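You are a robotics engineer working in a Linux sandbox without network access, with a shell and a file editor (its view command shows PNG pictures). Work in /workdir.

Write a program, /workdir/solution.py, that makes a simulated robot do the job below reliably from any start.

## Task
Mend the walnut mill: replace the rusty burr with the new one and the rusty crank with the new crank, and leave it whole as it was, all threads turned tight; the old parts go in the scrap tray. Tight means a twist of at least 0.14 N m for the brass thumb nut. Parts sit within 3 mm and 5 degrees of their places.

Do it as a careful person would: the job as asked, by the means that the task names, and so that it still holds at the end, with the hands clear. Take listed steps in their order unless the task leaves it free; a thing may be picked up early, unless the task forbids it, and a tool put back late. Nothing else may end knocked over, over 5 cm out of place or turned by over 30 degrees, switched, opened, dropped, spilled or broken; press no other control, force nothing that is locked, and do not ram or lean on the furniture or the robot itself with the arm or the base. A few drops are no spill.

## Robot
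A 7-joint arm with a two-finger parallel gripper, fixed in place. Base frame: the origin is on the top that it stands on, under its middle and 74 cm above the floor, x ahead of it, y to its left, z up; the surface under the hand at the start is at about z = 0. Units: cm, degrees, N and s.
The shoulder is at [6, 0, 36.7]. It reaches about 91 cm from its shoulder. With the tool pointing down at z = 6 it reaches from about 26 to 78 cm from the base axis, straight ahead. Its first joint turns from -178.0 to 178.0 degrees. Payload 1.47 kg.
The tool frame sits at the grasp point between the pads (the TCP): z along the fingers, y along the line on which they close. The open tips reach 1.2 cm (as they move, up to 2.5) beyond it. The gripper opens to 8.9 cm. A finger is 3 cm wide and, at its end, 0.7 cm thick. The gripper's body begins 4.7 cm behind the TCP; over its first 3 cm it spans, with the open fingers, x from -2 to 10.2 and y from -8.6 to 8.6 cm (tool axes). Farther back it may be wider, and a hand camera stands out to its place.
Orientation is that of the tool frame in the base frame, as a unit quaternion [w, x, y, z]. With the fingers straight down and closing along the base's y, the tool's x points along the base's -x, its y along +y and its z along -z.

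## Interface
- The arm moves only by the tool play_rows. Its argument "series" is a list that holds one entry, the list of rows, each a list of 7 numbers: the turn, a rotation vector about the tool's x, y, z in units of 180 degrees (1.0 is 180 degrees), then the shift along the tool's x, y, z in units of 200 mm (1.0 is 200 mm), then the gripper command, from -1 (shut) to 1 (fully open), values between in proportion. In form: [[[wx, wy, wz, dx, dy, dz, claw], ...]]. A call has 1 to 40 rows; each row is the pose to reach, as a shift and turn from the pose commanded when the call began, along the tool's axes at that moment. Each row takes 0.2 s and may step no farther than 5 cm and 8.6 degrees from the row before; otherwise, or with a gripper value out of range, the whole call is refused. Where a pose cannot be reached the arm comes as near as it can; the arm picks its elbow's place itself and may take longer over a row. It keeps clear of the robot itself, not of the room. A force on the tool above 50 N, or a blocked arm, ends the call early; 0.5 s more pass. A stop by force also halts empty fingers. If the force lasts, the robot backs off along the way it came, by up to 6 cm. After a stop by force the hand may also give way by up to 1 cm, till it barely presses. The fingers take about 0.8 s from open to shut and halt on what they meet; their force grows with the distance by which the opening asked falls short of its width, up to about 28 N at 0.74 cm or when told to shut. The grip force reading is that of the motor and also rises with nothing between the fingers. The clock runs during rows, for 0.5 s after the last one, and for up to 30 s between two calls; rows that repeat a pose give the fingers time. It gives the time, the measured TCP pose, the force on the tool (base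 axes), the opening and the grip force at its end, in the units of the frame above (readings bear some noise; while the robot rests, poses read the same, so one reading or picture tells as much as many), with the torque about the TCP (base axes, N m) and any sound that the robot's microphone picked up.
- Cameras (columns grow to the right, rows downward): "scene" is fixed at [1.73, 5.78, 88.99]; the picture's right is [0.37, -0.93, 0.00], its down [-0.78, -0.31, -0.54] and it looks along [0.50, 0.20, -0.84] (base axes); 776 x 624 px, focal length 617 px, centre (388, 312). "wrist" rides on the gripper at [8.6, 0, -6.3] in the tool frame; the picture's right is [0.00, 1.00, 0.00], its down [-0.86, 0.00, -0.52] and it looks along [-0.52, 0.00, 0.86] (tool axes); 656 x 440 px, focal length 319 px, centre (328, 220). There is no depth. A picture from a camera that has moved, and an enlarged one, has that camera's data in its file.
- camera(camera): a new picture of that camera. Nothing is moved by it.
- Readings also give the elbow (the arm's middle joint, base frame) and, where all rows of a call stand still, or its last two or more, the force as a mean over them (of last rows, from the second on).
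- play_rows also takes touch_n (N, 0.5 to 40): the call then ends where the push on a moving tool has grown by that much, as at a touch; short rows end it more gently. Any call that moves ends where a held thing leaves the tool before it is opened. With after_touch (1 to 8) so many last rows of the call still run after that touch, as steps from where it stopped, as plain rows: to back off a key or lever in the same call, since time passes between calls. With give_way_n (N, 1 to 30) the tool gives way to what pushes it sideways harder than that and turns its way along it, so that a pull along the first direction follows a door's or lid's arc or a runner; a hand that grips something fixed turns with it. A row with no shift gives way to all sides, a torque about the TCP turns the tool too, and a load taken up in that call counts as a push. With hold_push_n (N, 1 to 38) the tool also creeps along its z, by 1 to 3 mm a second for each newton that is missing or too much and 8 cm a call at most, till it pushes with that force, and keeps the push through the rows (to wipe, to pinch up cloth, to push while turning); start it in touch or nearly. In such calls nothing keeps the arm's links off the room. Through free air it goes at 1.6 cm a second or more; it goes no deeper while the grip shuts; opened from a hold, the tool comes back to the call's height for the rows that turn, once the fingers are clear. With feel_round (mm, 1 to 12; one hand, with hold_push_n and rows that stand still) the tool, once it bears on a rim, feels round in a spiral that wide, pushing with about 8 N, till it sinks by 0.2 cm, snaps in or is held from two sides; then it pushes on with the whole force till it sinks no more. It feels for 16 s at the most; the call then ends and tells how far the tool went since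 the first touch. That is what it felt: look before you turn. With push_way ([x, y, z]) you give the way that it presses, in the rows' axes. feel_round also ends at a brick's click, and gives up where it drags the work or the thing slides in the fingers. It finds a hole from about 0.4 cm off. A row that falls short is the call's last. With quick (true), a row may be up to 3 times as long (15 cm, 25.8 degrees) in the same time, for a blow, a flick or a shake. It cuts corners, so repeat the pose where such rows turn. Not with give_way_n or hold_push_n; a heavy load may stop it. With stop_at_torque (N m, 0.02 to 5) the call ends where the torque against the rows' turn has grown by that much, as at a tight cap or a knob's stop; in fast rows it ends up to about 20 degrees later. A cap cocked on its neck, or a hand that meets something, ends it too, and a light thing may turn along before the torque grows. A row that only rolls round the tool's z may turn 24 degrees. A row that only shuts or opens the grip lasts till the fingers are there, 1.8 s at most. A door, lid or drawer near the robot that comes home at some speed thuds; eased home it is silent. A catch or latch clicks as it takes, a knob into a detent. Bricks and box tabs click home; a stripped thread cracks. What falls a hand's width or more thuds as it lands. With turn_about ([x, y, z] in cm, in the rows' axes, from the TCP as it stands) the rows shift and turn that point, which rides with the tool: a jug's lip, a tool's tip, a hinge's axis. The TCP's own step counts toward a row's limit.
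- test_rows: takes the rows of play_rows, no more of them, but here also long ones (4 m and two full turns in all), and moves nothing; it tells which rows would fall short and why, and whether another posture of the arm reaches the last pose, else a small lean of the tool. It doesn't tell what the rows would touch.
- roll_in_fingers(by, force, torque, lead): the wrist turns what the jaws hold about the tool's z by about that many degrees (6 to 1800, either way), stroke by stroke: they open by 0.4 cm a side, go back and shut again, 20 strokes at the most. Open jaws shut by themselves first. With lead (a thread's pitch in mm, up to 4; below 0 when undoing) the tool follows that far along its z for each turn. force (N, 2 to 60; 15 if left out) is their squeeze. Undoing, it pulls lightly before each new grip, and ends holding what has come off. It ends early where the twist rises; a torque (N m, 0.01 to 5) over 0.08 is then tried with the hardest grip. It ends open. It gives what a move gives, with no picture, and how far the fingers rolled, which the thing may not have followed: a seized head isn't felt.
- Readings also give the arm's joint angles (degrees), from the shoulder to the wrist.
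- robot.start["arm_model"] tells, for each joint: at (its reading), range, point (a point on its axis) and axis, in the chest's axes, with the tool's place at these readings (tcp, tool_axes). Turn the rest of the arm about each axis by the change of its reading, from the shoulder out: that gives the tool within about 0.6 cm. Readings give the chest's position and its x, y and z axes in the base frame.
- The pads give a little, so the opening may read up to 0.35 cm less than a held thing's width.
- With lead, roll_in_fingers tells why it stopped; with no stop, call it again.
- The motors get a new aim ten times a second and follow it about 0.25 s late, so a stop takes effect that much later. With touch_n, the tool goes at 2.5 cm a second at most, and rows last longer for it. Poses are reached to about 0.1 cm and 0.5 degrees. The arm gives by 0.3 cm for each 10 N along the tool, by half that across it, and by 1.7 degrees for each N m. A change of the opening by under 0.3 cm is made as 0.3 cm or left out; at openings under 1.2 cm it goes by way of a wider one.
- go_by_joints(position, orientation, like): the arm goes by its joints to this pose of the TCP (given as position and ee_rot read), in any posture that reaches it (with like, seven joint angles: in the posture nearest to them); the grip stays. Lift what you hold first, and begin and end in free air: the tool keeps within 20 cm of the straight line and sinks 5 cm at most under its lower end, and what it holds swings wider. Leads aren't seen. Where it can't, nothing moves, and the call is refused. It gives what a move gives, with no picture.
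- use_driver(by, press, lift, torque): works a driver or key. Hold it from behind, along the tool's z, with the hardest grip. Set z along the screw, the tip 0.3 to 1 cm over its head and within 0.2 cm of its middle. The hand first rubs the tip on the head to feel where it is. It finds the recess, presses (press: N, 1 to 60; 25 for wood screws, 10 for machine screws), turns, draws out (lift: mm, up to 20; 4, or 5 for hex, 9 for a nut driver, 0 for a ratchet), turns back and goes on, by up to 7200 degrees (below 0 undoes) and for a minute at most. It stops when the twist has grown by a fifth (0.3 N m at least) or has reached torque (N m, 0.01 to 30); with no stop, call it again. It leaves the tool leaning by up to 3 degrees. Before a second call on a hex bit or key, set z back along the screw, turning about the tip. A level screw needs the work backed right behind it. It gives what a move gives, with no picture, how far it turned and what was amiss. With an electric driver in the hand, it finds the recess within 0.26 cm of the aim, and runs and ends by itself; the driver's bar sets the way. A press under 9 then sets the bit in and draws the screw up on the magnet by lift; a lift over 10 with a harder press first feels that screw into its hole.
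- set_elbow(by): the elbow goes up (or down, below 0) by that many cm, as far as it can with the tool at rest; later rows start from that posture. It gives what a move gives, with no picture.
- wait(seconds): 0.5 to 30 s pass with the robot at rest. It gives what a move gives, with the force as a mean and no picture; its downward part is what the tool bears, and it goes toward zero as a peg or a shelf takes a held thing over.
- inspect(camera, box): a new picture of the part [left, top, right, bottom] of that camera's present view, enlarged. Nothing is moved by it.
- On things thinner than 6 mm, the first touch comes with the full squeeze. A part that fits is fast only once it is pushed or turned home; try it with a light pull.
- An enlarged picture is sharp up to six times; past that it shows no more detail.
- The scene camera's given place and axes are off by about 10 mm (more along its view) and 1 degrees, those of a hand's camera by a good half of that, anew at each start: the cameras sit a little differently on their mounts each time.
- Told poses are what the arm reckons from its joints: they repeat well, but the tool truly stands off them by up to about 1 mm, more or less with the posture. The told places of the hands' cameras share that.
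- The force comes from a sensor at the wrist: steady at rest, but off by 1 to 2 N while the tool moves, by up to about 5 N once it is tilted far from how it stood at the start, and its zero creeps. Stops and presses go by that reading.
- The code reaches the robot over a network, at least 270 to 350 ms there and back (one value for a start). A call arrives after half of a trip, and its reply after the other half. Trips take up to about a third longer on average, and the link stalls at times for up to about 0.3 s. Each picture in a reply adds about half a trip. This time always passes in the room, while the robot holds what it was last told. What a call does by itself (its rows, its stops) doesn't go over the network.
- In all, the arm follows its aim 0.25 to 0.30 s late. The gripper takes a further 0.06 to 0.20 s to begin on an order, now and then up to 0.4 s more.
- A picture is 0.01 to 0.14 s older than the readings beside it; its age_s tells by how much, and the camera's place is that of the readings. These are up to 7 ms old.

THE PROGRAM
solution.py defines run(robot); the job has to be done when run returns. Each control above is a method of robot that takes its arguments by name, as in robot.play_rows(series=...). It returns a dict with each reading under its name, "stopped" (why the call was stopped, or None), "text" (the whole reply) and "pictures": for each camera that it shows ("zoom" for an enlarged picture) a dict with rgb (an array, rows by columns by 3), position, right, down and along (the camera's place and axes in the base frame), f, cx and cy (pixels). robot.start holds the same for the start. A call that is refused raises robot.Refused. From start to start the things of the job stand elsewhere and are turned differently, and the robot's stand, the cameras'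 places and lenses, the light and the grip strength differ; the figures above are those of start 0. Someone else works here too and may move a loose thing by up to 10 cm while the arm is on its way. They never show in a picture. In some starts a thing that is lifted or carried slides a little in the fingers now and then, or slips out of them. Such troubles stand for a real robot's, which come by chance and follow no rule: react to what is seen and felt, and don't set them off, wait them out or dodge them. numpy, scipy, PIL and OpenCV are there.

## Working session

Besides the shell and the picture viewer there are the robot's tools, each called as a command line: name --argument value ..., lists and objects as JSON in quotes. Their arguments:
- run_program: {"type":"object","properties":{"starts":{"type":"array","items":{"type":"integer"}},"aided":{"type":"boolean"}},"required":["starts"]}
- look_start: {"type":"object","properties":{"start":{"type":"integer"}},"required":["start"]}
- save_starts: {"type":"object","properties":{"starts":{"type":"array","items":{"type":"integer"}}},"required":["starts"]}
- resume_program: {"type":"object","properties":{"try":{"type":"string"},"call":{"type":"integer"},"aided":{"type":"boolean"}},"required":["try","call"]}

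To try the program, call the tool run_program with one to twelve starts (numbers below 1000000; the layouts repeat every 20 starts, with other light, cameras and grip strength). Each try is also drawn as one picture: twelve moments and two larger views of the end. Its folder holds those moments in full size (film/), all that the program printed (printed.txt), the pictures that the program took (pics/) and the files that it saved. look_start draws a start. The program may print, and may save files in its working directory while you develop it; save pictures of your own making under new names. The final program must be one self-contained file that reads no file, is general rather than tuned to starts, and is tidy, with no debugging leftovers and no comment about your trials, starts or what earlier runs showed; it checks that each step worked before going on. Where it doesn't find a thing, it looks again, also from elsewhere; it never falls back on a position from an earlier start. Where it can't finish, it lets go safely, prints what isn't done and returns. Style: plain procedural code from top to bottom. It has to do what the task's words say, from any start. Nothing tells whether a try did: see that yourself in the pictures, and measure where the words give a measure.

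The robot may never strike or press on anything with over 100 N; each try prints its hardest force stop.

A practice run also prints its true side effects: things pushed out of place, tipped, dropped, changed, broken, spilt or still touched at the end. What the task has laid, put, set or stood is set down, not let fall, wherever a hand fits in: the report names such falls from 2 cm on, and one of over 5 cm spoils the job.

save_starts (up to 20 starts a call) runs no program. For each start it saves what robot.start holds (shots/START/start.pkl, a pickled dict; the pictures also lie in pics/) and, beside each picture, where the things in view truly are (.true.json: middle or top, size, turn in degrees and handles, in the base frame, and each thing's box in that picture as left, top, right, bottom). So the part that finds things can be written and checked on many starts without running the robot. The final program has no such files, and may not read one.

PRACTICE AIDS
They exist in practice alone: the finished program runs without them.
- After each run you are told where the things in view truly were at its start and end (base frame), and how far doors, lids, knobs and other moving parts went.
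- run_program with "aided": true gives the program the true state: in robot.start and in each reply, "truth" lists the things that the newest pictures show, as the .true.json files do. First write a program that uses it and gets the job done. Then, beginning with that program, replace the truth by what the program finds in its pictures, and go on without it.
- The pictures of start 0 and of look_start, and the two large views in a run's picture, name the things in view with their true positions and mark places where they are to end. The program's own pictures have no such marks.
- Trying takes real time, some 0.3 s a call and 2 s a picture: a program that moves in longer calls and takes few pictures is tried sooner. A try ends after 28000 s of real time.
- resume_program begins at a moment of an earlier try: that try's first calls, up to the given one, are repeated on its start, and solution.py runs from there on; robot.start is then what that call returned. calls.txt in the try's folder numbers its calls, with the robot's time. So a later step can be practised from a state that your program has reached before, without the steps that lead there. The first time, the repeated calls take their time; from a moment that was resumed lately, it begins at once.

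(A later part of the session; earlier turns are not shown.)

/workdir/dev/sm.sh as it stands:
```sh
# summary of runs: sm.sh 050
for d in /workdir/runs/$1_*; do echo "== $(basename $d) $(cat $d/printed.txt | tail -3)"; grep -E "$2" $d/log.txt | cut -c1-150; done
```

```bash
cd /workdir; sh dev/sm.sh 079 "LOST|EXC|nudge|nut touches" | cut -c1-110; grep -h -E "twist|pull" runs/079_start337/log.txt runs/076_start325/log.txt runs/076_start317/log.txt| cut -c1-220; for r in 079_start337 076_start317; do grep -E "tighten/stroke" runs/$r/moves.txt | grep "gap 2" | cut -c1-140 | head -16; echo; done
```

```text
== 079_start320 
182 t390 nut touches (0, 0, 0) [ 0.    0.   -0.09] [0.5, 1.1, -1.0]
== 079_start321 
187 t406 nut touches (0, 0, 0) [ 0.    0.   -0.07] [-0.2, 0.3, -0.1]
== 079_start323 
218 t457 nut touches (0, 0, 0) [ 0.    0.   -0.11] [-0.4, -0.2, -1.0]
== 079_start326 
184 t386 nut touches (0, 0, 0) [ 0.    0.   -0.19] [-0.5, 0.2, 0.8]
== 079_start328 
163 t339 LOST the new crank slipped out of the fingers
275 t583 LOST the new crank slipped out of the fingers
399 t834 nut touches (0, 0, 0) [ 0.    0.   -0.06] [-0.6, 0.0, -0.1]
== 079_start330 
177 t371 nut touches (0, 0, 0) [ 0.    0.   -0.01] [0.3, 0.4, -0.4]
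209 t455 nut touches (0, 0, 0) [ 0.    0.   -0.11] [1.8, -0.4, -0.8]
== 079_start331 
168 t370 LOST the new crank slipped out of the fingers
333 t736 nut touches (0, 0, 0) [ 0.    0.   -0.05] [0.1, -0.5, -0.1]
== 079_start333 
186 t402 nut touches (0, 0, 0) [ 0.    0.   -0.09] [0.9, 0.4, -1.1]
== 079_start335 
207 t424 nut touches (0, 0, 0) [ 0.    0.   -0.06] [-0.3, 0.2, -0.1]
== 079_start336 
191 t408 nut touches (0, 0, 0) [ 0.    0.   -0.08] [-0.1, 0.5, 0.4]
== 079_start337 
199 t422 nut touches (0, 0, 0) [ 0.    0.   -0.12] [3.0, 0.1, -0.9]
== 079_start338 
178 t394 nut touches (0, 0, 0) [ 0.    0.   -0.09] [0.3, 0.0, 0.3]
54 t107 pull 0.35 8.17
60 t121 pull 0.35 5.89
66 t135 pull 0.35 6.44
72 t149 pull 0.35 6.04
78 t163 pull 0.35 0.78
79 t165 pull 0.60 0.77
202 t431 pull 0.35 6.97
274 t576 twist [0.11 0.07 0.12 0.06 0.08 0.13 0.12 0.14 0.16 0.16 0.17 0.19 0.19 0.2  0.23 0.22 0.25 0.26 0.25 0.26 0.25 0.24 0.35] 16.37
54 t109 pull 0.35 7.28
60 t123 pull 0.35 6.51
66 t137 pull 0.35 7.42
72 t151 pull 0.35 8.59
78 t165 pull 0.35 0.81
79 t167 pull 0.60 0.81
494 t1034 pull 0.35 5.42
557 t1170 twist [0.16 0.16 0.18 0.2  0.19 0.21 0.22 0.23 0.25 0.25 0.24 0.25 0.24 0.51] 16.37
54 t105 pull 0.35 6.84
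60 t118 pull 0.35 6.90
66 t131 pull 0.35 9.29
72 t145 pull 0.35 6.89
78 t158 pull 0.35 0.87
79 t160 pull 0.60 0.98
196 t410 pull 0.35 5.58
260 t547 twist [0.14 0.13 0.16 0.18 0.2  0.19 0.21 0.21 0.21 0.25 0.25 0.23 0.25 0.23 0.47] 16.37
209 play_rows fit_the_nut/tighten/stroke t 447.2 [ 55.04 -11.97  17.93] [-128.9    0.3    0.1] F [2.6, 3.1, -0.6] M [-0.03, 0.08, 0.05] gap 
221 play_rows fit_the_nut/tighten/stroke t 476.6 [ 55.04 -12.    17.76] [-128.7    0.1    0. ] F [2.7, 2.6, -0.6] M [-0.02, 0.08, 0.04] gap 
227 play_rows fit_the_nut/tighten/stroke t 491.4 [ 55.06 -11.98  17.68] [-129.1    0.3   -0. ] F [1.7, 3.5, -0.5] M [-0.04, 0.04, 0.06] gap 
239 play_rows fit_the_nut/tighten/stroke t 520.7 [ 55.04 -11.98  17.49] [-129.1    0.3    0.1] F [2.6, 3.1, -0.7] M [-0.04, 0.1, 0.04] gap 2
245 play_rows fit_the_nut/tighten/stroke t 535.1 [ 55.01 -12.    17.38] [-128.9    0.2    0.1] F [3.2, 2.9, -0.5] M [-0.12, 0.09, 0.05] gap 
251 play_rows fit_the_nut/tighten/stroke t 545.9 [ 55.04 -12.13  17.44] [96.1  0.1 -0.2] F [1.9, -0.2, -0.5] M [-0.11, 0.03, -0.11] gap 2.96
252 play_rows fit_the_nut/tighten/stroke t 547.2 [ 55.04 -12.12  17.44] [95.6  0.2 -0.2] F [1.8, -2.4, -0.6] M [-0.17, 0.08, 0.11] gap 2.96 
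253 play_rows fit_the_nut/tighten/stroke t 548.5 [ 55.03 -12.08  17.44] [94.   0.3 -0.2] F [0.3, -0.2, 0.2] M [-0.18, 0.01, 0.07] gap 2.96 [
254 play_rows fit_the_nut/tighten/stroke t 549.8 [ 55.02 -12.07  17.43] [92.9  0.  -0.2] F [0.7, 0.5, -0.3] M [-0.14, 0.06, 0.12] gap 2.96 [
255 play_rows fit_the_nut/tighten/stroke t 551.1 [ 55.02 -12.07  17.43] [91.5  0.  -0.2] F [0.2, 1.1, -0.4] M [-0.16, 0.04, 0.06] gap 2.91 [
256 play_rows fit_the_nut/tighten/stroke t 552.4 [ 55.01 -12.08  17.43] [90.2  0.  -0.2] F [0.3, 0.8, -0.4] M [-0.14, 0.05, 0.08] gap 2.91 [
257 play_rows fit_the_nut/tighten/stroke t 553.7 [ 55.01 -12.08  17.43] [89.  -0.  -0.2] F [0.2, 0.7, -0.4] M [-0.11, 0.06, 0.13] gap 2.91 [
258 play_rows fit_the_nut/tighten/stroke t 555.0 [ 55.01 -12.08  17.43] [87.7 -0.  -0.2] F [0.2, 0.5, -0.4] M [-0.09, 0.05, 0.12] gap 2.91 [
259 play_rows fit_the_nut/tighten/stroke t 556.3 [ 55.01 -12.08  17.43] [86.4 -0.  -0.2] F [0.5, 0.6, -0.6] M [-0.11, 0.06, 0.14] gap 2.91 [
260 play_rows fit_the_nut/tighten/stroke t 557.6 [ 55.01 -12.08  17.43] [85.2 -0.  -0.2] F [0.3, 0.6, -0.5] M [-0.12, 0.05, 0.16] gap 2.91 [
261 play_rows fit_the_nut/tighten/stroke t 558.9 [ 55.01 -12.08  17.43] [83.8 -0.  -0.2] F [0.3, 0.5, -0.7] M [-0.1, 0.04, 0.16] gap 2.91 [-

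203 play_rows fit_the_nut/tighten/stroke t 426.2 [ 54.99 -12.03  17.9 ] [-128.9   -0.     0.1] F [-0.9, -3.2, 0.0] M [0.06, 0.04, 0.01] gap 
209 play_rows fit_the_nut/tighten/stroke t 441.2 [ 54.96 -12.06  17.79] [-128.9   -0.2    0.2] F [-0.7, -3.3, -0.2] M [0.09, 0.05, 0.02] gap
221 play_rows fit_the_nut/tighten/stroke t 471.7 [ 54.99 -11.98  17.71] [-128.9   -0.1    0.2] F [-2.2, -3.6, 2.5] M [0.1, 0.05, 0.03] gap 2
227 play_rows fit_the_nut/tighten/stroke t 488.5 [ 54.97 -12.06  17.6 ] [-129.1   -0.3    0. ] F [-1.1, -2.9, -0.2] M [0.12, 0.02, 0.02] gap
239 play_rows fit_the_nut/tighten/stroke t 518.3 [ 54.95 -12.03  17.43] [-129.1   -0.1    0.2] F [-0.2, -3.6, -0.2] M [0.08, 0.04, 0.04] gap
245 play_rows fit_the_nut/tighten/stroke t 529.3 [ 55.01 -11.98  17.43] [98.8  0.1 -0.1] F [-0.3, -0.7, 0.1] M [0.03, 0.04, -0.04] gap 2.87 
246 play_rows fit_the_nut/tighten/stroke t 530.5 [ 55.01 -11.98  17.43] [97.9  0.1 -0.1] F [-0.2, -1.1, -0.3] M [0.1, 0.02, 0.14] gap 2.87 [
247 play_rows fit_the_nut/tighten/stroke t 531.7 [ 55.01 -11.98  17.43] [96.6  0.2  0. ] F [0.1, -0.6, -0.1] M [0.05, 0.05, 0.13] gap 2.87 [
248 play_rows fit_the_nut/tighten/stroke t 532.9 [ 55.01 -11.98  17.43] [95.4  0.2  0. ] F [0.1, -0.6, -0.1] M [0.07, 0.02, 0.16] gap 2.87 [
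249 play_rows fit_the_nut/tighten/stroke t 534.1 [ 55.01 -11.98  17.43] [93.9  0.2  0. ] F [-0.1, -0.5, -0.1] M [0.07, 0.01, 0.18] gap 2.87 
250 play_rows fit_the_nut/tighten/stroke t 535.4 [ 55.01 -11.98  17.43] [92.6  0.2  0. ] F [0.2, -0.6, -0.1] M [0.09, 0.05, 0.2] gap 2.87 [-
251 play_rows fit_the_nut/tighten/stroke t 536.5 [ 55.01 -11.98  17.43] [91.5  0.2  0. ] F [0.1, -0.6, -0.2] M [0.09, 0.02, 0.19] gap 2.87 [
252 play_rows fit_the_nut/tighten/stroke t 537.8 [ 55.01 -11.98  17.43] [90.2  0.2  0. ] F [0.1, -0.6, -0.2] M [0.08, 0.04, 0.21] gap 2.87 [
253 play_rows fit_the_nut/tighten/stroke t 539.0 [ 55.01 -11.98  17.43] [89.   0.2 -0. ] F [-0.2, -0.5, -0.3] M [0.05, -0.01, 0.21] gap 2.87
254 play_rows fit_the_nut/tighten/stroke t 540.2 [ 55.01 -11.98  17.43] [87.4  0.1 -0.1] F [0.1, -0.4, -0.1] M [0.03, 0.03, 0.21] gap 2.87 [
255 play_rows fit_the_nut/tighten/stroke t 541.4 [ 55.02 -11.98  17.43] [86.4  0.2 -0. ] F [0.0, -0.7, -0.1] M [0.07, 0.03, 0.25] gap 2.87 [
```

run_program --starts '[402,404,407,409,412,414,419,405,411,408,416,403]'

```text
start 402: the program ran to its end; ended at 806 s after 381 calls; force stops 0; side effects: none; picture: runs/080_start402/film.png
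truly, at the start (base frame, cm): new burr middle [40.0, 4.8, 4.4], turned -51.0 degrees; enamel hopper middle [50.9, 26.9, 9.8], turned -135.0 degrees; new crank middle [28.8, 16.5, 2.3], turned -30.0 degrees; brass thumb nut middle [50.9, 26.9, 15.3], turned -135.0 degrees; rusty burr middle [50.9, 26.9, 9.9], turned -135.0 degrees; rusty crank middle [48.0, 24.0, 15.5], turned -135.0 degrees; scrap top [68.6, 47.4, 0.4], turned -135.0 degrees
truly, at the end (base frame, cm): new burr middle [51.0, 26.9, 9.9], turned -44.0 degrees; enamel hopper middle [50.9, 26.9, 9.8], turned -135.0 degrees; new crank middle [48.1, 23.9, 15.5], turned -134.0 degrees; brass thumb nut middle [50.9, 26.9, 15.3], turned 159.0 degrees; rusty burr middle [70.9, 45.5, 4.8], turned -134.0 degrees; rusty crank middle [67.1, 48.2, 2.7], turned 76.0 degrees; scrap top [68.6, 47.4, 0.4], turned -135.0 degrees; leaflet middle [79.2, 11.0, 13.3], turned -141.0 degrees; scrap tray middle [68.6, 47.4, 1.4], turned -135.0 degrees

start 404: the program ran to its end; ended at 558 s after 261 calls; force stops 0; side effects: none; picture: runs/080_start404/film.png
truly, at the start (base frame, cm): new burr middle [44.7, 6.9, 4.4], turned 135.0 degrees; enamel hopper middle [54.5, 23.3, 9.8], turned -135.0 degrees; new crank middle [54.2, 10.5, 2.3], turned 102.0 degrees; brass thumb nut middle [54.5, 23.3, 15.3], turned -135.0 degrees; rusty burr middle [54.5, 23.3, 9.9], turned -135.0 degrees; rusty crank middle [51.5, 20.4, 15.5], turned -135.0 degrees; scrap top [72.1, 43.8, 0.4], turned -135.0 degrees
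truly, at the end (base frame, cm): new burr middle [54.5, 23.3, 9.9], turned 134.0 degrees; enamel hopper middle [54.5, 23.3, 9.8], turned -135.0 degrees; new crank middle [51.6, 20.5, 15.5], turned -135.0 degrees; brass thumb nut middle [54.5, 23.3, 15.3], turned 7.0 degrees; rusty burr middle [73.7, 41.3, 4.8], turned -129.0 degrees; rusty crank middle [70.1, 45.9, 2.7], turned 62.0 degrees; scrap top [72.1, 43.8, 0.4], turned -135.0 degrees; leaflet middle [63.8, -7.4, 13.3], turned -137.0 degrees; scrap tray middle [72.1, 43.8, 1.4], turned -135.0 degrees

start 407: the program ran to its end; ended at 654 s after 313 calls; force stops 0; side effects: none; picture: runs/080_start407/film.png
truly, at the start (base frame, cm): new burr middle [25.7, 19.3, 4.4], turned -32.0 degrees; enamel hopper middle [54.5, 23.3, 9.8], turned -135.0 degrees; new crank middle [60.7, 11.8, 2.3], turned -15.0 degrees; brass thumb nut middle [54.5, 23.3, 15.3], turned -135.0 degrees; rusty burr middle [54.5, 23.3, 9.9], turned -135.0 degrees; rusty crank middle [51.5, 20.4, 15.5], turned -135.0 degrees; scrap top [72.1, 43.8, 0.4], turned -135.0 degrees
truly, at the end (base frame, cm): new burr middle [54.5, 23.3, 9.9], turned -45.0 degrees; enamel hopper middle [54.5, 23.3, 9.8], turned -135.0 degrees; new crank middle [51.5, 20.4, 15.5], turned -135.0 degrees; brass thumb nut middle [54.5, 23.3, 15.3], turned 9.0 degrees; rusty burr middle [73.9, 41.9, 4.8], turned -130.0 degrees; rusty crank middle [71.2, 45.8, 2.7], turned 60.0 degrees; scrap top [72.1, 43.8, 0.4], turned -135.0 degrees; leaflet middle [73.4, -1.2, 13.3], turned -134.0 degrees; scrap tray middle [72.1, 43.8, 1.4], turned -135.0 degrees

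start 409: the program ran to its end; ended at 577 s after 274 calls; force stops 0; side effects: none; picture: runs/080_start409/film.png
truly, at the start (base frame, cm): new burr middle [43.3, 11.7, 4.4], turned 47.0 degrees; enamel hopper middle [43.8, 26.9, 9.8], turned -135.0 degrees; new crank middle [33.3, 3.4, 2.3], turned -113.0 degrees; brass thumb nut middle [43.8, 26.9, 15.3], turned -135.0 degrees; rusty burr middle [43.8, 26.9, 9.9], turned -135.0 degrees; rusty crank middle [40.9, 24.0, 15.5], turned -135.0 degrees; scrap top [61.5, 47.4, 0.4], turned -135.0 degrees; leaflet middle [66.2, 10.6, 13.3], turned -138.0 degrees
truly, at the end (base frame, cm): new burr middle [43.9, 26.9, 9.9], turned 45.0 degrees; enamel hopper middle [43.8, 26.9, 9.8], turned -135.0 degrees; new crank middle [41.0, 24.0, 15.5], turned -135.0 degrees; brass thumb nut middle [43.8, 26.9, 15.3], turned 22.0 degrees; rusty burr middle [66.2, 49.6, 4.8], turned -124.0 degrees; rusty crank middle [61.0, 50.1, 2.7], turned 75.0 degrees; scrap top [61.5, 47.4, 0.4], turned -135.0 degrees; leaflet middle [66.2, 10.6, 13.3], turned -138.0 degrees; scrap tray middle [61.5, 47.4, 1.4], turned -135.0 degrees

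start 412: the program ran to its end; ended at 575 s after 266 calls; force stops 0; side effects: none; picture: runs/080_start412/film.png
truly, at the start (base frame, cm): new burr middle [40.7, 1.2, 4.4], turned 120.0 degrees; enamel hopper middle [47.4, 16.3, 9.8], turned -135.0 degrees; new crank middle [30.1, 22.9, 2.3], turned -36.0 degrees; brass thumb nut middle [47.4, 16.3, 15.3], turned -135.0 degrees; rusty burr middle [47.4, 16.3, 9.9], turned -135.0 degrees; rusty crank middle [44.5, 13.3, 15.5], turned -135.0 degrees; scrap top [65.1, 36.8, 0.4], turned -135.0 degrees
truly, at the end (base frame, cm): new burr middle [47.4, 16.3, 9.9], turned 135.0 degrees; enamel hopper middle [47.4, 16.3, 9.8], turned -135.0 degrees; new crank middle [44.6, 13.3, 15.5], turned -134.0 degrees; brass thumb nut middle [47.4, 16.3, 15.3], turned 15.0 degrees; rusty burr middle [69.5, 38.3, 4.8], turned -118.0 degrees; rusty crank middle [65.1, 39.4, 2.7], turned 75.0 degrees; scrap top [65.1, 36.8, 0.4], turned -135.0 degrees; leaflet middle [70.5, -7.2, 13.3], turned -129.0 degrees; scrap tray middle [65.1, 36.8, 1.4], turned -135.0 degrees

start 414: the program ran to its end; ended at 581 s after 275 calls; force stops 0; side effects: none; picture: runs/080_start414/film.png
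truly, at the start (base frame, cm): new burr middle [51.8, 9.5, 4.4], turned -16.0 degrees; enamel hopper middle [47.4, 23.3, 9.8], turned -135.0 degrees; new crank middle [34.1, 6.5, 2.3], turned 81.0 degrees; brass thumb nut middle [47.4, 23.3, 15.3], turned -135.0 degrees; rusty burr middle [47.4, 23.3, 9.9], turned -135.0 degrees; rusty crank middle [44.5, 20.4, 15.5], turned -135.0 degrees; scrap top [65.1, 43.8, 0.4], turned -135.0 degrees; leaflet middle [58.7, -7.2, 13.3], turned -137.0 degrees; clay flower pot middle [34.6, -41.7, 4.9], turned -135.0 degrees
truly, at the end (base frame, cm): new burr middle [47.4, 23.3, 9.9], turned 45.0 degrees; enamel hopper middle [47.4, 23.3, 9.8], turned -135.0 degrees; new crank middle [44.5, 20.4, 15.5], turned -135.0 degrees; brass thumb nut middle [47.4, 23.3, 15.3], turned 39.0 degrees; rusty burr middle [70.1, 46.2, 4.8], turned -133.0 degrees; rusty crank middle [64.9, 46.3, 2.7], turned 76.0 degrees; scrap top [65.1, 43.8, 0.4], turned -135.0 degrees; leaflet middle [58.7, -7.2, 13.3], turned -137.0 degrees; scrap tray middle [65.1, 43.8, 1.4], turned -135.0 degrees

start 419: the program ran to its end; ended at 597 s after 289 calls; force stops 0; side effects: none; picture: runs/080_start419/film.png
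truly, at the start (base frame, cm): new burr middle [33.8, 38.2, 4.4], turned 51.0 degrees; enamel hopper middle [47.4, 23.3, 9.8], turned -135.0 degrees; new crank middle [56.7, 16.4, 2.3], turned -151.0 degrees; brass thumb nut middle [47.4, 23.3, 15.3], turned -135.0 degrees; rusty burr middle [47.4, 23.3, 9.9], turned -135.0 degrees; rusty crank middle [44.5, 20.4, 15.5], turned -135.0 degrees; scrap top [65.1, 43.8, 0.4], turned -135.0 degrees
truly, at the end (base frame, cm): new burr middle [47.4, 23.4, 9.9], turned 45.0 degrees; enamel hopper middle [47.4, 23.3, 9.8], turned -135.0 degrees; new crank middle [44.6, 20.4, 15.5], turned -135.0 degrees; brass thumb nut middle [47.4, 23.3, 15.3], turned 8.0 degrees; rusty burr middle [69.7, 46.1, 4.8], turned -134.0 degrees; rusty crank middle [64.6, 46.4, 2.7], turned 76.0 degrees; scrap top [65.1, 43.8, 0.4], turned -135.0 degrees; leaflet middle [75.8, 6.5, 13.3], turned -128.0 degrees; scrap tray middle [65.1, 43.8, 1.4], turned -135.0 degrees

start 405: the program ran to its end; ended at 663 s after 313 calls; force stops 0; side effects: none; picture: runs/080_start405/film.png
truly, at the start (base frame, cm): new burr middle [36.4, 30.2, 4.4], turned -112.0 degrees; enamel hopper middle [50.9, 19.8, 9.8], turned -135.0 degrees; new crank middle [48.0, 1.8, 2.3], turned -109.0 degrees; brass thumb nut middle [50.9, 19.8, 15.3], turned -135.0 degrees; rusty burr middle [50.9, 19.8, 9.9], turned -135.0 degrees; rusty crank middle [48.0, 16.9, 15.5], turned -135.0 degrees; scrap top [68.6, 40.3, 0.4], turned -135.0 degrees
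truly, at the end (base frame, cm): new burr middle [51.0, 19.8, 9.9], turned -135.0 degrees; enamel hopper middle [50.9, 19.8, 9.8], turned -135.0 degrees; new crank middle [48.0, 17.0, 15.5], turned -135.0 degrees; brass thumb nut middle [50.9, 19.8, 15.3], turned 16.0 degrees; rusty burr middle [73.6, 41.3, 4.8], turned -124.0 degrees; rusty crank middle [68.0, 41.0, 2.7], turned 60.0 degrees; scrap top [68.6, 40.3, 0.4], turned -135.0 degrees; leaflet middle [74.1, -1.7, 13.3], turned -141.0 degrees; scrap tray middle [68.6, 40.3, 1.4], turned -135.0 degrees

start 411: the program ran to its end; ended at 1097 s after 524 calls; force stops 0; side effects: none; picture: runs/080_start411/film.png
truly, at the start (base frame, cm): new burr middle [52.6, 11.1, 4.4], turned 114.0 degrees; enamel hopper middle [43.8, 19.8, 9.8], turned -135.0 degrees; new crank middle [22.4, 10.0, 2.3], turned 105.0 degrees; brass thumb nut middle [43.8, 19.8, 15.3], turned -135.0 degrees; rusty burr middle [43.8, 19.8, 9.9], turned -135.0 degrees; rusty crank middle [40.9, 16.9, 15.5], turned -135.0 degrees; scrap top [61.5, 40.3, 0.4], turned -135.0 degrees; leaflet middle [64.9, -0.4, 13.3], turned -138.0 degrees
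truly, at the end (base frame, cm): new burr middle [43.9, 19.8, 9.9], turned 135.0 degrees; enamel hopper middle [43.8, 19.8, 9.8], turned -135.0 degrees; new crank middle [41.0, 16.9, 15.5], turned -136.0 degrees; brass thumb nut middle [43.8, 19.8, 15.3], turned 90.0 degrees; rusty burr middle [60.2, 36.1, 4.8], turned -132.0 degrees; rusty crank middle [60.8, 42.1, 2.7], turned -165.0 degrees; scrap top [61.5, 40.3, 0.4], turned -135.0 degrees; leaflet middle [64.9, -0.4, 13.3], turned -138.0 degrees; scrap tray middle [61.5, 40.3, 1.4], turned -135.0 degrees

start 408: the program ran to its end; ended at 577 s after 267 calls; force stops 0; side effects: none; picture: runs/080_start408/film.png
truly, at the start (base frame, cm): new burr middle [21.7, -2.9, 4.4], turned -40.0 degrees; enamel hopper middle [50.0, -7.0, 9.8], turned 180.0 degrees; new crank middle [29.4, -5.5, 2.3], turned 80.0 degrees; brass thumb nut middle [50.0, -7.0, 15.3], turned -180.0 degrees; rusty burr middle [50.0, -7.0, 9.9], turned 180.0 degrees; rusty crank middle [45.9, -7.0, 15.5], turned -180.0 degrees; scrap top [77.0, -5.0, 0.4], turned 180.0 degrees; leaflet middle [41.1, -41.0, 13.3], turned 175.0 degrees
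truly, at the end (base frame, cm): new burr middle [50.1, -7.0, 9.9], turned 1.0 degrees; enamel hopper middle [50.0, -7.0, 9.8], turned -180.0 degrees; new crank middle [46.0, -7.0, 15.5], turned -180.0 degrees; brass thumb nut middle [50.0, -7.0, 15.3], turned -20.0 degrees; rusty burr middle [80.1, -7.7, 4.8], turned -172.0 degrees; rusty crank middle [78.6, -2.9, 2.7], turned 30.0 degrees; scrap top [77.0, -5.0, 0.4], turned 180.0 degrees; scrap tray middle [77.0, -5.0, 1.4], turned 180.0 degrees; leaflet middle [41.1, -41.0, 13.3], turned 175.0 degrees

start 416: the program ran to its end; ended at 615 s after 299 calls; force stops 0; side effects: none; picture: runs/080_start416/film.png
truly, at the start (base frame, cm): new burr middle [74.6, 16.1, 4.4], turned 176.0 degrees; enamel hopper middle [50.0, 27.0, 9.8], turned 0.0 degrees; new crank middle [38.7, 25.9, 2.3], turned -106.0 degrees; brass thumb nut middle [50.0, 27.0, 15.3], turned 0.0 degrees; rusty burr middle [50.0, 27.0, 9.9], turned 0.0 degrees; rusty crank middle [54.1, 27.0, 15.5], turned 0.0 degrees; scrap top [23.0, 25.0, 0.4], turned 0.0 degrees; scrap tray middle [23.0, 25.0, 1.4], turned 0.0 degrees; leaflet middle [51.9, 57.3, 13.3], turned 1.0 degrees
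truly, at the end (base frame, cm): new burr middle [50.0, 27.0, 9.9], turned 178.0 degrees; enamel hopper middle [50.0, 27.0, 9.8], turned 0.0 degrees; new crank middle [54.0, 27.0, 15.5], turned -1.0 degrees; brass thumb nut middle [50.0, 27.0, 15.3], turned 139.0 degrees; rusty burr middle [28.0, 23.2, 4.8], turned 9.0 degrees; rusty crank middle [24.4, 26.9, 2.7], turned 31.0 degrees; scrap top [23.0, 25.0, 0.4], turned 0.0 degrees; leaflet middle [51.9, 57.3, 13.3], turned 1.0 degrees; scrap tray middle [23.0, 25.0, 1.4], turned 0.0 degrees

start 403: the program ran to its end; ended at 888 s after 446 calls; force stops 0; side effects: none; picture: runs/080_start403/film.png
truly, at the start (base frame, cm): new burr middle [30.6, 23.0, 4.4], turned 180.0 degrees; enamel hopper middle [17.0, 45.0, 9.8], turned -90.0 degrees; new crank middle [8.8, 46.7, 2.3], turned 93.0 degrees; brass thumb nut middle [17.0, 45.0, 15.3], turned -90.0 degrees; rusty burr middle [17.0, 45.0, 9.9], turned -90.0 degrees; rusty crank middle [17.0, 40.9, 15.5], turned -90.0 degrees; scrap top [15.0, 72.0, 0.4], turned -90.0 degrees; leaflet middle [44.5, 54.5, 13.3], turned -107.0 degrees
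truly, at the end (base frame, cm): new burr middle [17.0, 45.0, 9.9], turned -177.0 degrees; enamel hopper middle [17.0, 45.0, 9.8], turned -90.0 degrees; new crank middle [17.1, 41.0, 15.5], turned -89.0 degrees; brass thumb nut middle [17.0, 45.0, 15.3], turned 67.0 degrees; rusty burr middle [16.8, 77.1, 4.8], turned -91.0 degrees; rusty crank middle [12.9, 73.8, 2.7], turned 120.0 degrees; scrap top [15.0, 72.0, 0.4], turned -90.0 degrees; leaflet middle [44.5, 54.5, 13.3], turned -107.0 degrees; scrap tray middle [15.0, 72.0, 1.4], turned -90.0 degrees
```

```bash
cd /workdir; sh dev/sm.sh 080 "LOST|EXC|nudge" | cut -c1-110
```

```text
== 080_start402 
210 t449 LOST the nut slipped out of the fingers
== 080_start403 
80 t163 LOST the nut slipped out of the fingers
195 t406 LOST the new burr slipped out of the fingers
== 080_start404 
== 080_start405 
149 t331 LOST the new crank slipped out of the fingers
== 080_start407 
== 080_start408 
== 080_start409 
== 080_start411 
214 t444 LOST the nut slipped out of the fingers
322 t668 LOST the nut slipped out of the fingers
== 080_start412 
== 080_start414 
== 080_start416 
== 080_start419 
```

```bash
cd /workdir && cat dev/final.sh && sh dev/final.sh && wc -l solution.py && grep -n "note\|dbg\|traceback\|open(\|pickle\|imwrite\|truth" solution.py
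```

```text
cd /workdir && cat dev/p1.py dev/p2.py dev/p4.py dev/p3.py dev/p5.py | grep -v -E '^\s*(note\(|S\.dbg)' > solution.py && python3 -c "import ast;ast.parse(open('solution.py').read())" && python3 dev/undef.py solution.py
unused local claw in play
unused local kind in match
unused local kernel in match
unused local normal in line
unused local side in square
unused local z in square
unused local count in square
unused local pixels in fit_edges
unused local points in misses
unused local nut in misses
unused local arm in crank_direction
unused local spots in crank_direction
unused local edges in contrast
unused local width in contrast
unused local points in contrast
unused local normals in contrast
unused local v in contrast
unused local side in square_yaw
unused local a in square_yaw
unused local yaw in square_yaw
unused local sift in surface_points
unused local yaw in posts_of
unused local ignore in room_at
unused local spacing in hand_points
unused local points in outside
unused local dx in clues
unused local dy in clues
unused local views in fit_fallen
unused local blur in fit_fallen
unused local body in travel
unused local floor in travel
unused local least in on_bench
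unused local spot in all_round
unused local pitches in all_round
unused local face in held_face
unused local opening in best_in_tray
unused local rise in stroke
unused local merit in grips_on
unused local gap in finger_tips
unused globals ['run']
S never stored set() never read set()
1731 solution.py
```

```bash
cd /workdir && sed -n 1,450p solution.py
```

```text
import contextlib
import functools
import itertools
import types

import cv2
import numpy as np
from scipy import ndimage, optimize, spatial
from scipy.spatial.transform import Rotation

# Lengths are in cm and angles in degrees, in the base frame.
UP = np.array([0.0, 0.0, 1.0])
SHOULDER = np.array([6.0, 0.0, 36.7])
MAX_TURN = 160          # hand yaw either side of straight out, within the last joint's range

# Heights on the mill, which stands on the bench at z = 0.
RIM_TOP = 12.6          # of the hopper
SHOULDER_TOP = 13.3     # the burr's shoulder, on which the crank rests
BURR_TOP = 14.2
SPINDLE_TOP = 15.2
NUT_TOP = 16.3
PITCH = 0.125           # of the spindle's thread
KNOB = 8.4              # from the crank's hub to its knob
SAG = 9.5               # how far a crank without its nut hangs down
TWIST = 0.20            # N m for the nut, well over the 0.14 that counts as tight

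# A part's place is the middle of its top face; for a crank, that of its hub.
HEIGHT = {"nut": 1.9, "burr": 8.7, "crank": 1.1}

S = types.SimpleNamespace()


class Trouble(Exception):
    """A step did not work."""


class Lost(Trouble):
    """A part is not where it should be; place is where it was last known."""

    def __init__(self, name, place, what):
        super().__init__(f"the {name} {what}")
        self.name, self.place = name, place


# ---------------------------------------------------------------- geometry

def wrap(angle, period=360):
    return (angle + period / 2) % period - period / 2


def spin(axis, angle):
    return Rotation.from_rotvec(np.asarray(axis, float) * angle, degrees=True).as_matrix()


def way(yaw):
    return np.array([np.cos(np.radians(yaw)), np.sin(np.radians(yaw)), 0.0])


def bearing(v):
    return float(np.degrees(np.arctan2(v[1], v[0])))


def at(p, z):
    return np.array([p[0], p[1], z], float)


def unit(v):
    return v / np.maximum(np.linalg.norm(v, axis=-1, keepdims=True), 1e-9)


def apart(a, b):
    return float(np.hypot(a[0] - b[0], a[1] - b[1]))


def hand(yaw, pitch=0.0):
    """Fingers down, camera side towards yaw; pitch tips the fingers towards the camera side."""
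    return spin(UP, yaw) @ np.diag([1.0, -1.0, -1.0]) @ spin([0, 1, 0], pitch)


def tip_length(gap):
    """How far the finger tips reach beyond the TCP at this opening."""
    return float(np.sqrt(5.5 ** 2 - (gap / 2 - 0.9) ** 2) - 3.0)


def polar(p, R):
    """A pose as radius, azimuth, height, hand turn and lean about the shoulder's axis."""
    azimuth = bearing(p - SHOULDER)
    local = spin(UP, -azimuth) @ R
    axis = np.cross(-UP, local[:, 2])
    lean = axis / max(np.linalg.norm(axis), 1e-9) * np.degrees(np.arccos(np.clip(-local[2, 2], -1, 1)))
    turn = bearing(spin(lean, -1) @ local[:, 0])
    return np.array([apart(p, SHOULDER), azimuth, p[2], turn, lean[0], lean[1]])


def unpolar(c):
    return at(SHOULDER + c[0] * way(c[1]), c[2]), spin(UP, c[1]) @ spin([c[4], c[5], 0], 1) @ hand(c[3])


def reach_margin(p, R):
    """Room left before the arm is stretched out or folded up at this pose; below 0 it is out of reach."""
    z = R[:, 2]
    out = p - 24.7 * z - SHOULDER
    radial = at(out, 0) - (at(out, 0) @ z) * z
    span = np.linalg.norm(out - 7.6 * radial / np.linalg.norm(radial))
    radius, _, _, turn, *lean = polar(p, R)
    turn_left = MAX_TURN - abs(turn) - max(np.hypot(*lean) - 25, 0)
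    return min(64.3 - span, span - 14, np.hypot(*out[:2]) - 19.5, radius - 14, turn_left / 3)


# ---------------------------------------------------------------- motion

def pose_of(reply):
    w, x, y, z = reply["ee_rot"]
    return np.array(reply["position"], float), Rotation.from_quat([x, y, z, w]).as_matrix()


def play(poses, gap=None, **options):
    """Moves through the poses, one row each, and keeps track of the commanded pose."""
    if gap is not None:
        S.gap = gap
    claw = float(np.clip(S.gap / 4.45 - 1, -1, 1))
    for first in range(0, len(poses), 40):
        part = poses[first:first + 40]
        rows = [[*map(float, Rotation.from_matrix(S.R.T @ R).as_rotvec() / np.pi),
                 *map(float, S.R.T @ (p - S.p) / 20), claw] for p, R in part]
        S.reply = S.robot.play_rows(series=[rows], **options)
        start, (S.p, S.R) = S.p, part[-1]
        p, R = pose_of(S.reply)
        line = (S.p - start) / max(np.linalg.norm(S.p - start), 1e-9)
        if S.reply["stopped"]:
            S.p = start + line * ((p - start) @ line)
        if np.linalg.norm(p - S.p) > 0.45 or np.degrees(Rotation.from_matrix(R.T @ S.R).magnitude()) > 1.5:
            S.p, S.R = p, R
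        if S.held and S.reply["finger_gap"] < S.held.width - 0.6:
            held, S.held = S.held, None
            raise Lost(held.name, p, "slipped out of the fingers")
        if S.reply["stopped"]:
            break
    return S.reply


def move(p=None, R=None, step=4.0, hold=0, **options):
    """A straight move; hold adds rows at rest."""
    p = S.p if p is None else np.asarray(p, float)
    turn = Rotation.from_matrix(S.R.T @ (S.R if R is None else R)).as_rotvec(degrees=True)
    n = max(1, int(np.ceil(max(np.linalg.norm(p - S.p) / step, np.linalg.norm(turn) / 8))))
    poses = [(S.p + (p - S.p) * k / n, S.R @ spin(turn, k / n)) for k in range(1, n + 1)]
    return play(poses + poses[-1:] * hold, **options)


def arc(start, end):
    """Poses along a way round the shoulder's axis that keeps the last joint within its range."""
    a, b = polar(*start), polar(*end)
    a[3] += 360 * np.round((-S.reply["joint angles"][6] - a[3]) / 360)
    d = b - a
    length = np.linalg.norm([d[0], np.radians(d[1]) * max(a[0], b[0]), d[2]])
    angle = np.hypot(d[1] + d[3], abs(d[1]) * 0.6 + np.hypot(d[4], d[5])) + 0.3 * abs(d[3]) * (np.abs([a[4:], b[4:]]).max() > 1)
    n = max(1, int(np.ceil(max(length / 4, angle / 8))))
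    return [unpolar(a + d * k / n) for k in range(1, n + 1)]


def swing(p, R):
    return play(arc((S.p, S.R), (p, R)))


def fingers(gap, hold=0):
    return play([(S.p, S.R)] * (1 + hold), gap=gap)["finger_gap"]


def raise_elbow():
    if abs(S.reply["joint angles"][2]) > 20:
        S.reply = S.robot.set_elbow(by=30)


def unfold(p, R):
    """Brings the arm, in free air, to this pose in the posture with the elbow up and the upper arm untwisted."""
    x, y, z, w = Rotation.from_matrix(R).as_quat()
    S.reply = S.robot.go_by_joints(position=p.tolist(), orientation=[w, x, y, z],
                                   like=[bearing(p - SHOULDER), 0, 0, 120, 0, 60, -polar(p, R)[3]])
    S.p, S.R = p, R


# ---------------------------------------------------------------- pictures

def view_of(picture, on_hand=True):
    image = np.log(cv2.GaussianBlur(np.asarray(picture["rgb"], np.float32), (0, 0), 0.7) + 6)
    return types.SimpleNamespace(
        image=image, on_hand=on_hand, origin=np.array(picture["position"], float), f=picture["f"],
        axes=np.array([picture["right"], picture["down"], picture["along"]], float).T,
        centre=np.array([picture["cx"], picture["cy"]], float) - 0.5)


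def lens(view, mount=None):
    """The camera's place and axes, with the measured error of its mount taken out."""
    mount = (S.mount if mount is None else mount) * view.on_hand
    return view.origin + view.axes @ mount[:3], view.axes @ spin(mount[3:], 1)


def project(view, points, mount=None):
    origin, axes = lens(view, mount)
    d = (points - origin) @ axes
    return view.centre + view.f * d[..., :2] / np.maximum(d[..., 2:], 0.1)


def sample(image, pixels):
    flat = pixels.reshape(-1, 2).astype(np.float32)
    rows = np.resize(flat, (len(flat) // 1024 + 1, 1024, 2))
    values = cv2.remap(image, rows, None, cv2.INTER_LINEAR, borderMode=cv2.BORDER_CONSTANT)
    return values.reshape(-1, *image.shape[2:])[:len(flat)].reshape(*pixels.shape[:-1], *image.shape[2:])


def ramp(x, low, high):
    return np.clip((x - low) / (high - low), 0, 1).astype(np.float32)


def tints(view):
    """Brightness, redness and blueness on a log scale."""
    r, g, b = np.moveaxis(view.image, -1, 0)
    return np.stack([g, r - g, b - g])


def measure_wood(views):
    """The bench is the commonest warm colour; every other colour is judged against it."""
    t = np.hstack([tints(v)[:, ::4, ::4].reshape(3, -1) for v in views])
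    t = t[:, t[1] - t[2] > 0.2]
    t = t[:, t[0] > np.median(t[0]) - 0.1]
    S.wood = np.median(t, axis=1).astype(np.float32)


def stuff(view, kind):
    """How much each pixel looks like the material, from 0 to 1."""
    light, red, blue = tints(view) - S.wood[:, None, None]
    if kind == "brass":
        return ramp(-blue, 0.15, 0.35) * ramp(-abs(red - 0.03), -0.25, -0.15)
    if kind == "steel":
        return ramp(blue - red, 0.12, 0.4) * ramp(light, -0.7, -0.3) * ramp(red, -0.45, -0.35)
    if kind == "rust":
        return ramp(red, 0.08, 0.2) * ramp(-red, -0.55, -0.42) * ramp(-light, 0.15, 0.35)
    if kind == "red":
        return ramp(red, 0.33, 0.45) * ramp(blue, 0.05, 0.15)
    if kind == "enamel":
        return ramp(blue - red, 0.1, 0.2) * ramp(-light, -0.25, -0.05)
    return ramp(-abs(red), -0.09, -0.05) * ramp(-abs(blue), -0.13, -0.08) * ramp(light, -0.9, -0.6)


# ---------------------------------------------------------------- finding things

def box(x, y, length, width):
    return (abs(x) < length / 2) & (abs(y) < width / 2)


def crank_shape(x, y):
    body = box(x, y, 2.8, 2.8) | box(x - 4.0, y, 5.4, 1.6)
    round_it = box(x, y, 4.6, 4.6) | box(x - 4.0, y, 5.4, 3.6)
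    hole = box(x, y, 1.4, 1.4)
    return [(body & ~box(x, y, 1.6, 1.6), 1), (round_it & ~body, -1.3), (hole, -0.3)]


def ring_shape(inner, outer, clear):
    def shape(x, y):
        r = np.hypot(x, y)
        return [((r >= inner) & (r < outer), 1), ((r > outer + 0.4) & (r < clear), -0.8), (r < inner - 0.1, -0.3)]
    return shape


def tray_shape(x, y):
    return [(box(x, y, 19, 14), 1), (box(x, y, 23, 18) & ~box(x, y, 19.5, 14.5), -0.7)]


def match(views, kind, shape, size, centre, span, cell, yaws=(0,)):
    """Scores a flat shape at every spot within span of centre and every yaw, over the best two views."""
    half, pad = int(span / cell), int(size / cell)
    x, y = np.meshgrid(*[np.arange(-half - pad, half + pad + 1) * cell] * 2, indexing="ij")
    spots = centre + np.stack([x, y, 0 * x], -1)
    maps = [sample(stuff(v, kind), project(v, spots)) for v in views]
    x, y = x[half:-half, half:-half], y[half:-half, half:-half]
    scores = []
    for yaw in yaws:
        c, s, _ = way(yaw)
        kernel = sum(weight * part / max(part.sum(), 1) for part, weight in shape(c * x + s * y, c * y - s * x))
        each = np.sort([cv2.matchTemplate(m, kernel.astype(np.float32), cv2.TM_CCORR) for m in maps], axis=0)
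        scores.append(each[-2:].mean(0))
    return np.array(scores), spots[pad:-pad, pad:-pad]


def peaks(scores, spots, yaws=(0,), count=3):
    """The best few (score, place, yaw), each at least 4 cm from the others."""
    best, found = scores.max(0), []
    for _ in range(count):
        i = np.unravel_index(best.argmax(), best.shape)
        found.append((float(best[i]), spots[i], float(yaws[scores[:, i[0], i[1]].argmax()])))
        best[np.linalg.norm(spots - spots[i], axis=-1) < 4] = -1
    return found


def find_nut_on_mill(views, centre):
    nut, spots = match(views, "brass", ring_shape(0.5, 1.45, 2.8), 3, at(centre, NUT_TOP), 45, 0.3)
    bowl, _ = match(views, "enamel", ring_shape(3.2, 5.2, 7.5), 8, at(centre, 12), 45, 0.3)
    return [f for f in peaks(np.minimum(nut, 1.5 * bowl), spots) if f[0] > 0.3]


def find_nut(views, centre, span, cell=0.3):
    return peaks(*match(views, "brass", ring_shape(0.5, 1.45, 2.8), 3, centre, span, cell))


def find_burr(views, centre, span, cell=0.2):
    return peaks(*match(views, "steel", ring_shape(0.5, 1.05, 2.2), 2.4, at(centre, 8.3), span, cell))


def find_crank(views, centre, span, cell=0.35, kind="steel"):
    yaws = np.arange(0, 360, 6)
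    return peaks(*match(views, kind, crank_shape, 7.5, centre, span, cell, yaws), yaws)


def find_tray(views, centre, span):
    yaws = np.arange(0, 180, 3)
    return [f for f in peaks(*match(views, "red", tray_shape, 15, at(centre, 2.0), span, 0.5, yaws), yaws) if f[0] > 0.4]


# ---------------------------------------------------------------- fitting edges

def circle(radius, z, count=40):
    normals = np.array([way(a) for a in np.arange(count) * 360 / count])
    return np.hstack([normals * radius + z * UP, normals])


def line(a, b, z, count=10):
    a, b = at(a, z), at(b, z)
    normal = np.cross(b - a, UP) / np.linalg.norm(b - a)
    return np.array([[*(a + (b - a) * t), *normal] for t in np.linspace(0.1, 0.9, count)])


def square(side, z, count=10):
    corners = [way(a) * side / np.sqrt(2) for a in range(45, 406, 90)]
    return np.vstack([line(a, b, z, count) for a, b in zip(corners, corners[1:])])


def crank_edges(hole=True):
    arm = [line([1.8, y], [6.0, y], -0.5, 14) for y in (-0.8, 0.8)]
    return np.vstack([square(2.8, 0), square(1.58, 0), *arm] if hole else arm)


def fit_edges(views, edges, p, R, slack, reach=(0.25, 0.12, 0.07), axes=None):
    """Moves a model's edges onto those in the views.

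    slack is how far the pose may be off: three shifts and three turns, along the model's own axes
    unless others are given. Gives the pose and the share of the edge points that found an edge.
    """
    slack, axes = np.array(slack, float), R if axes is None else axes

    def posed(x):
        return p + axes @ (x[:3] * slack[:3]), spin(axes @ (x[3:] * slack[3:]), 1) @ R

    def misses(x):
        q, Q = posed(x)
        points = q + edges[:, :3] @ Q.T
        return np.concatenate([((project(v, points) - hit) * normal).sum(1) * weight for v, hit, normal, weight in seen])

    x = np.zeros(6)
    for width in reach:
        q, Q = posed(x)
        points, normals = q + edges[:, :3] @ Q.T, edges[:, 3:] @ Q.T
        tangents = np.cross(Q[:, 2], normals)
        seen = []
        for v in views:
            here = project(v, points)
            along = project(v, points + 0.02 * tangents) - here
            normal = along[:, ::-1] * [1, -1] / np.linalg.norm(along, axis=1, keepdims=True)
            scale = v.f / np.linalg.norm(q - lens(v)[0])
            steps = np.arange(-width - 0.04, width + 0.041, 0.01)
            pixels = here[:, None] + normal[:, None] * steps[:, None] * scale
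            profile = np.mean([sample(v.image, pixels + k * along[:, None]) for k in (-2, -1, 0, 1, 2)], axis=0)
            slope = np.linalg.norm(ndimage.gaussian_filter1d(profile, 2.0, axis=1, order=1), axis=2)[:, 4:-4] * 5
            best = (slope * np.exp(-0.5 * (steps[4:-4] / width) ** 2)).argmax(1)
            within = np.all((here > 3) & (here < np.array(v.image.shape[1::-1]) - 4), axis=1)
            weight = ramp(slope[np.arange(len(best)), best], 0.03, 0.12) * within
            seen.append((v, here + normal * steps[4:-4][best, None] * scale, normal, weight / scale))
        x = optimize.least_squares(lambda x: np.r_[misses(x), x * width / 8], x, loss="cauchy", f_scale=width / 3).x
    strong = np.concatenate([s[3] > 0.3 * s[3].max() for s in seen])
    return (*posed(x), float(np.mean(strong & (abs(misses(x)) < 0.04))))


def find_hole(view, p, radius):
    """The middle of the round hole near p."""
    x, y = np.meshgrid(*[np.arange(-0.8, 0.81, 0.04)] * 2)
    spots = p + np.stack([x.ravel(), y.ravel(), 0 * x.ravel()], -1)
    rim = circle(radius, 0, 24)
    outside, inside = (sample(view.image, project(view, spots[:, None] + rim[:, :3] + k * rim[:, 3:])) for k in (0.08, -0.08))
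    return spots[np.minimum(np.linalg.norm(outside - inside, axis=2), 0.5).mean(1).argmax()]


def fit_nut(view, guess, span=1.6, slack=0):
    """The middle of the nut's top face, seen from above."""
    score, p, _ = peaks(*match([view], "brass", ring_shape(0.5, 1.45, 2.4), 2.5, guess, span, 0.08), count=1)[0]
    p, _, share = fit_edges([view], circle(0.43, 0), find_hole(view, p, 0.43), np.eye(3), [0.3, 0.3, slack, 0, 0, 0], (0.1, 0.07))
    return p, share * (score > 0.3)


def calibrate(views, guess):
    """Finds the hand camera's mounting error and the spindle's place from views of the nut."""
    for _ in range(2):
        fits = [(v, *fit_nut(v, guess, slack=0.5)) for v in views]
        marks = [(v, project(v, p)) for v, p, share in fits if share > 0.5]
        if len(marks) < 6:
            return None

        def misses(x):
            nut = at(x[6:], NUT_TOP)
            off = [(project(v, nut, x[:6]) - mark) * np.linalg.norm(nut - v.origin) / v.f for v, mark in marks]
            return np.r_[np.ravel(off), x[:6] * 0.03 / 0.5]

        x = optimize.least_squares(misses, np.r_[S.mount, guess[:2]]).x
        x = optimize.least_squares(misses, x, loss="soft_l1", f_scale=0.05).x
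        S.mount, guess = x[:6], at(x[6:], NUT_TOP)
    return guess if np.median(abs(misses(x))) < 0.08 else None


def crank_direction(views, nut):
    """The yaw of the rusty crank on the mill."""
    yaws = np.arange(0, 360, 2)
    arm = np.array([[r, y, 0] for r in np.arange(2.4, 6.6, 0.3) for y in (-0.6, 0, 0.6)])
    spots = at(nut, SHOULDER_TOP + 0.6) + np.array([arm @ spin(UP, yaw).T for yaw in yaws])
    score = np.mean([sample(stuff(v, "rust"), project(v, spots)).mean(1) for v in views], axis=0)
    R = spin(UP, yaws[ndimage.gaussian_filter1d(score, 1.5, mode="wrap").argmax()])
    _, R, share = fit_edges(views, crank_edges(hole=False), at(nut, SHOULDER_TOP + 1.1), R, [0, 0.05, 0, 0, 0, 10])
    return bearing(R[:, 0]), min(share, 2 * score.max())


def contrast(views, edges, poses, width):
    """How sharp the views are across a model's edges, for each of the poses."""
    points = np.array([p + edges[:, :3] @ R.T for p, R in poses])
    normals = np.array([edges[:, 3:] @ R.T for _, R in poses])
    total = 0
    for v in views:
        across = np.array([sample(v.image, project(v, points + k * width * normals)) for k in (-1, -0.5, 0, 0.5, 1)])
        total = total + np.minimum(np.linalg.norm(np.diff(across, axis=0), axis=-1).sum(0), 0.4).mean(1)
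    return total / len(views)


def burr_edges(view, p, R):
    """The edges of the burr's top, and the half of its shoulder that faces the camera."""
    shoulder = circle(1.1, -0.9)
    return np.vstack([circle(0.475, 0), square(1.4, 0), shoulder[shoulder[:, 3:] @ (R.T @ (view.origin - p)) > 0]])


def square_yaw(views, p):
    """The yaw along which the sides of the burr's square smear least."""
    yaws, score = np.arange(0, 90, 0.5), 0
    side = np.array([[[a, b, 0] for b in np.linspace(-0.5, 0.5, 21)] for a in np.arange(0.56, 0.9, 0.015)])
    spots = p + np.array([[side @ spin(UP, yaw + k).T for k in (0, 90, 180, 270)] for yaw in yaws])
```

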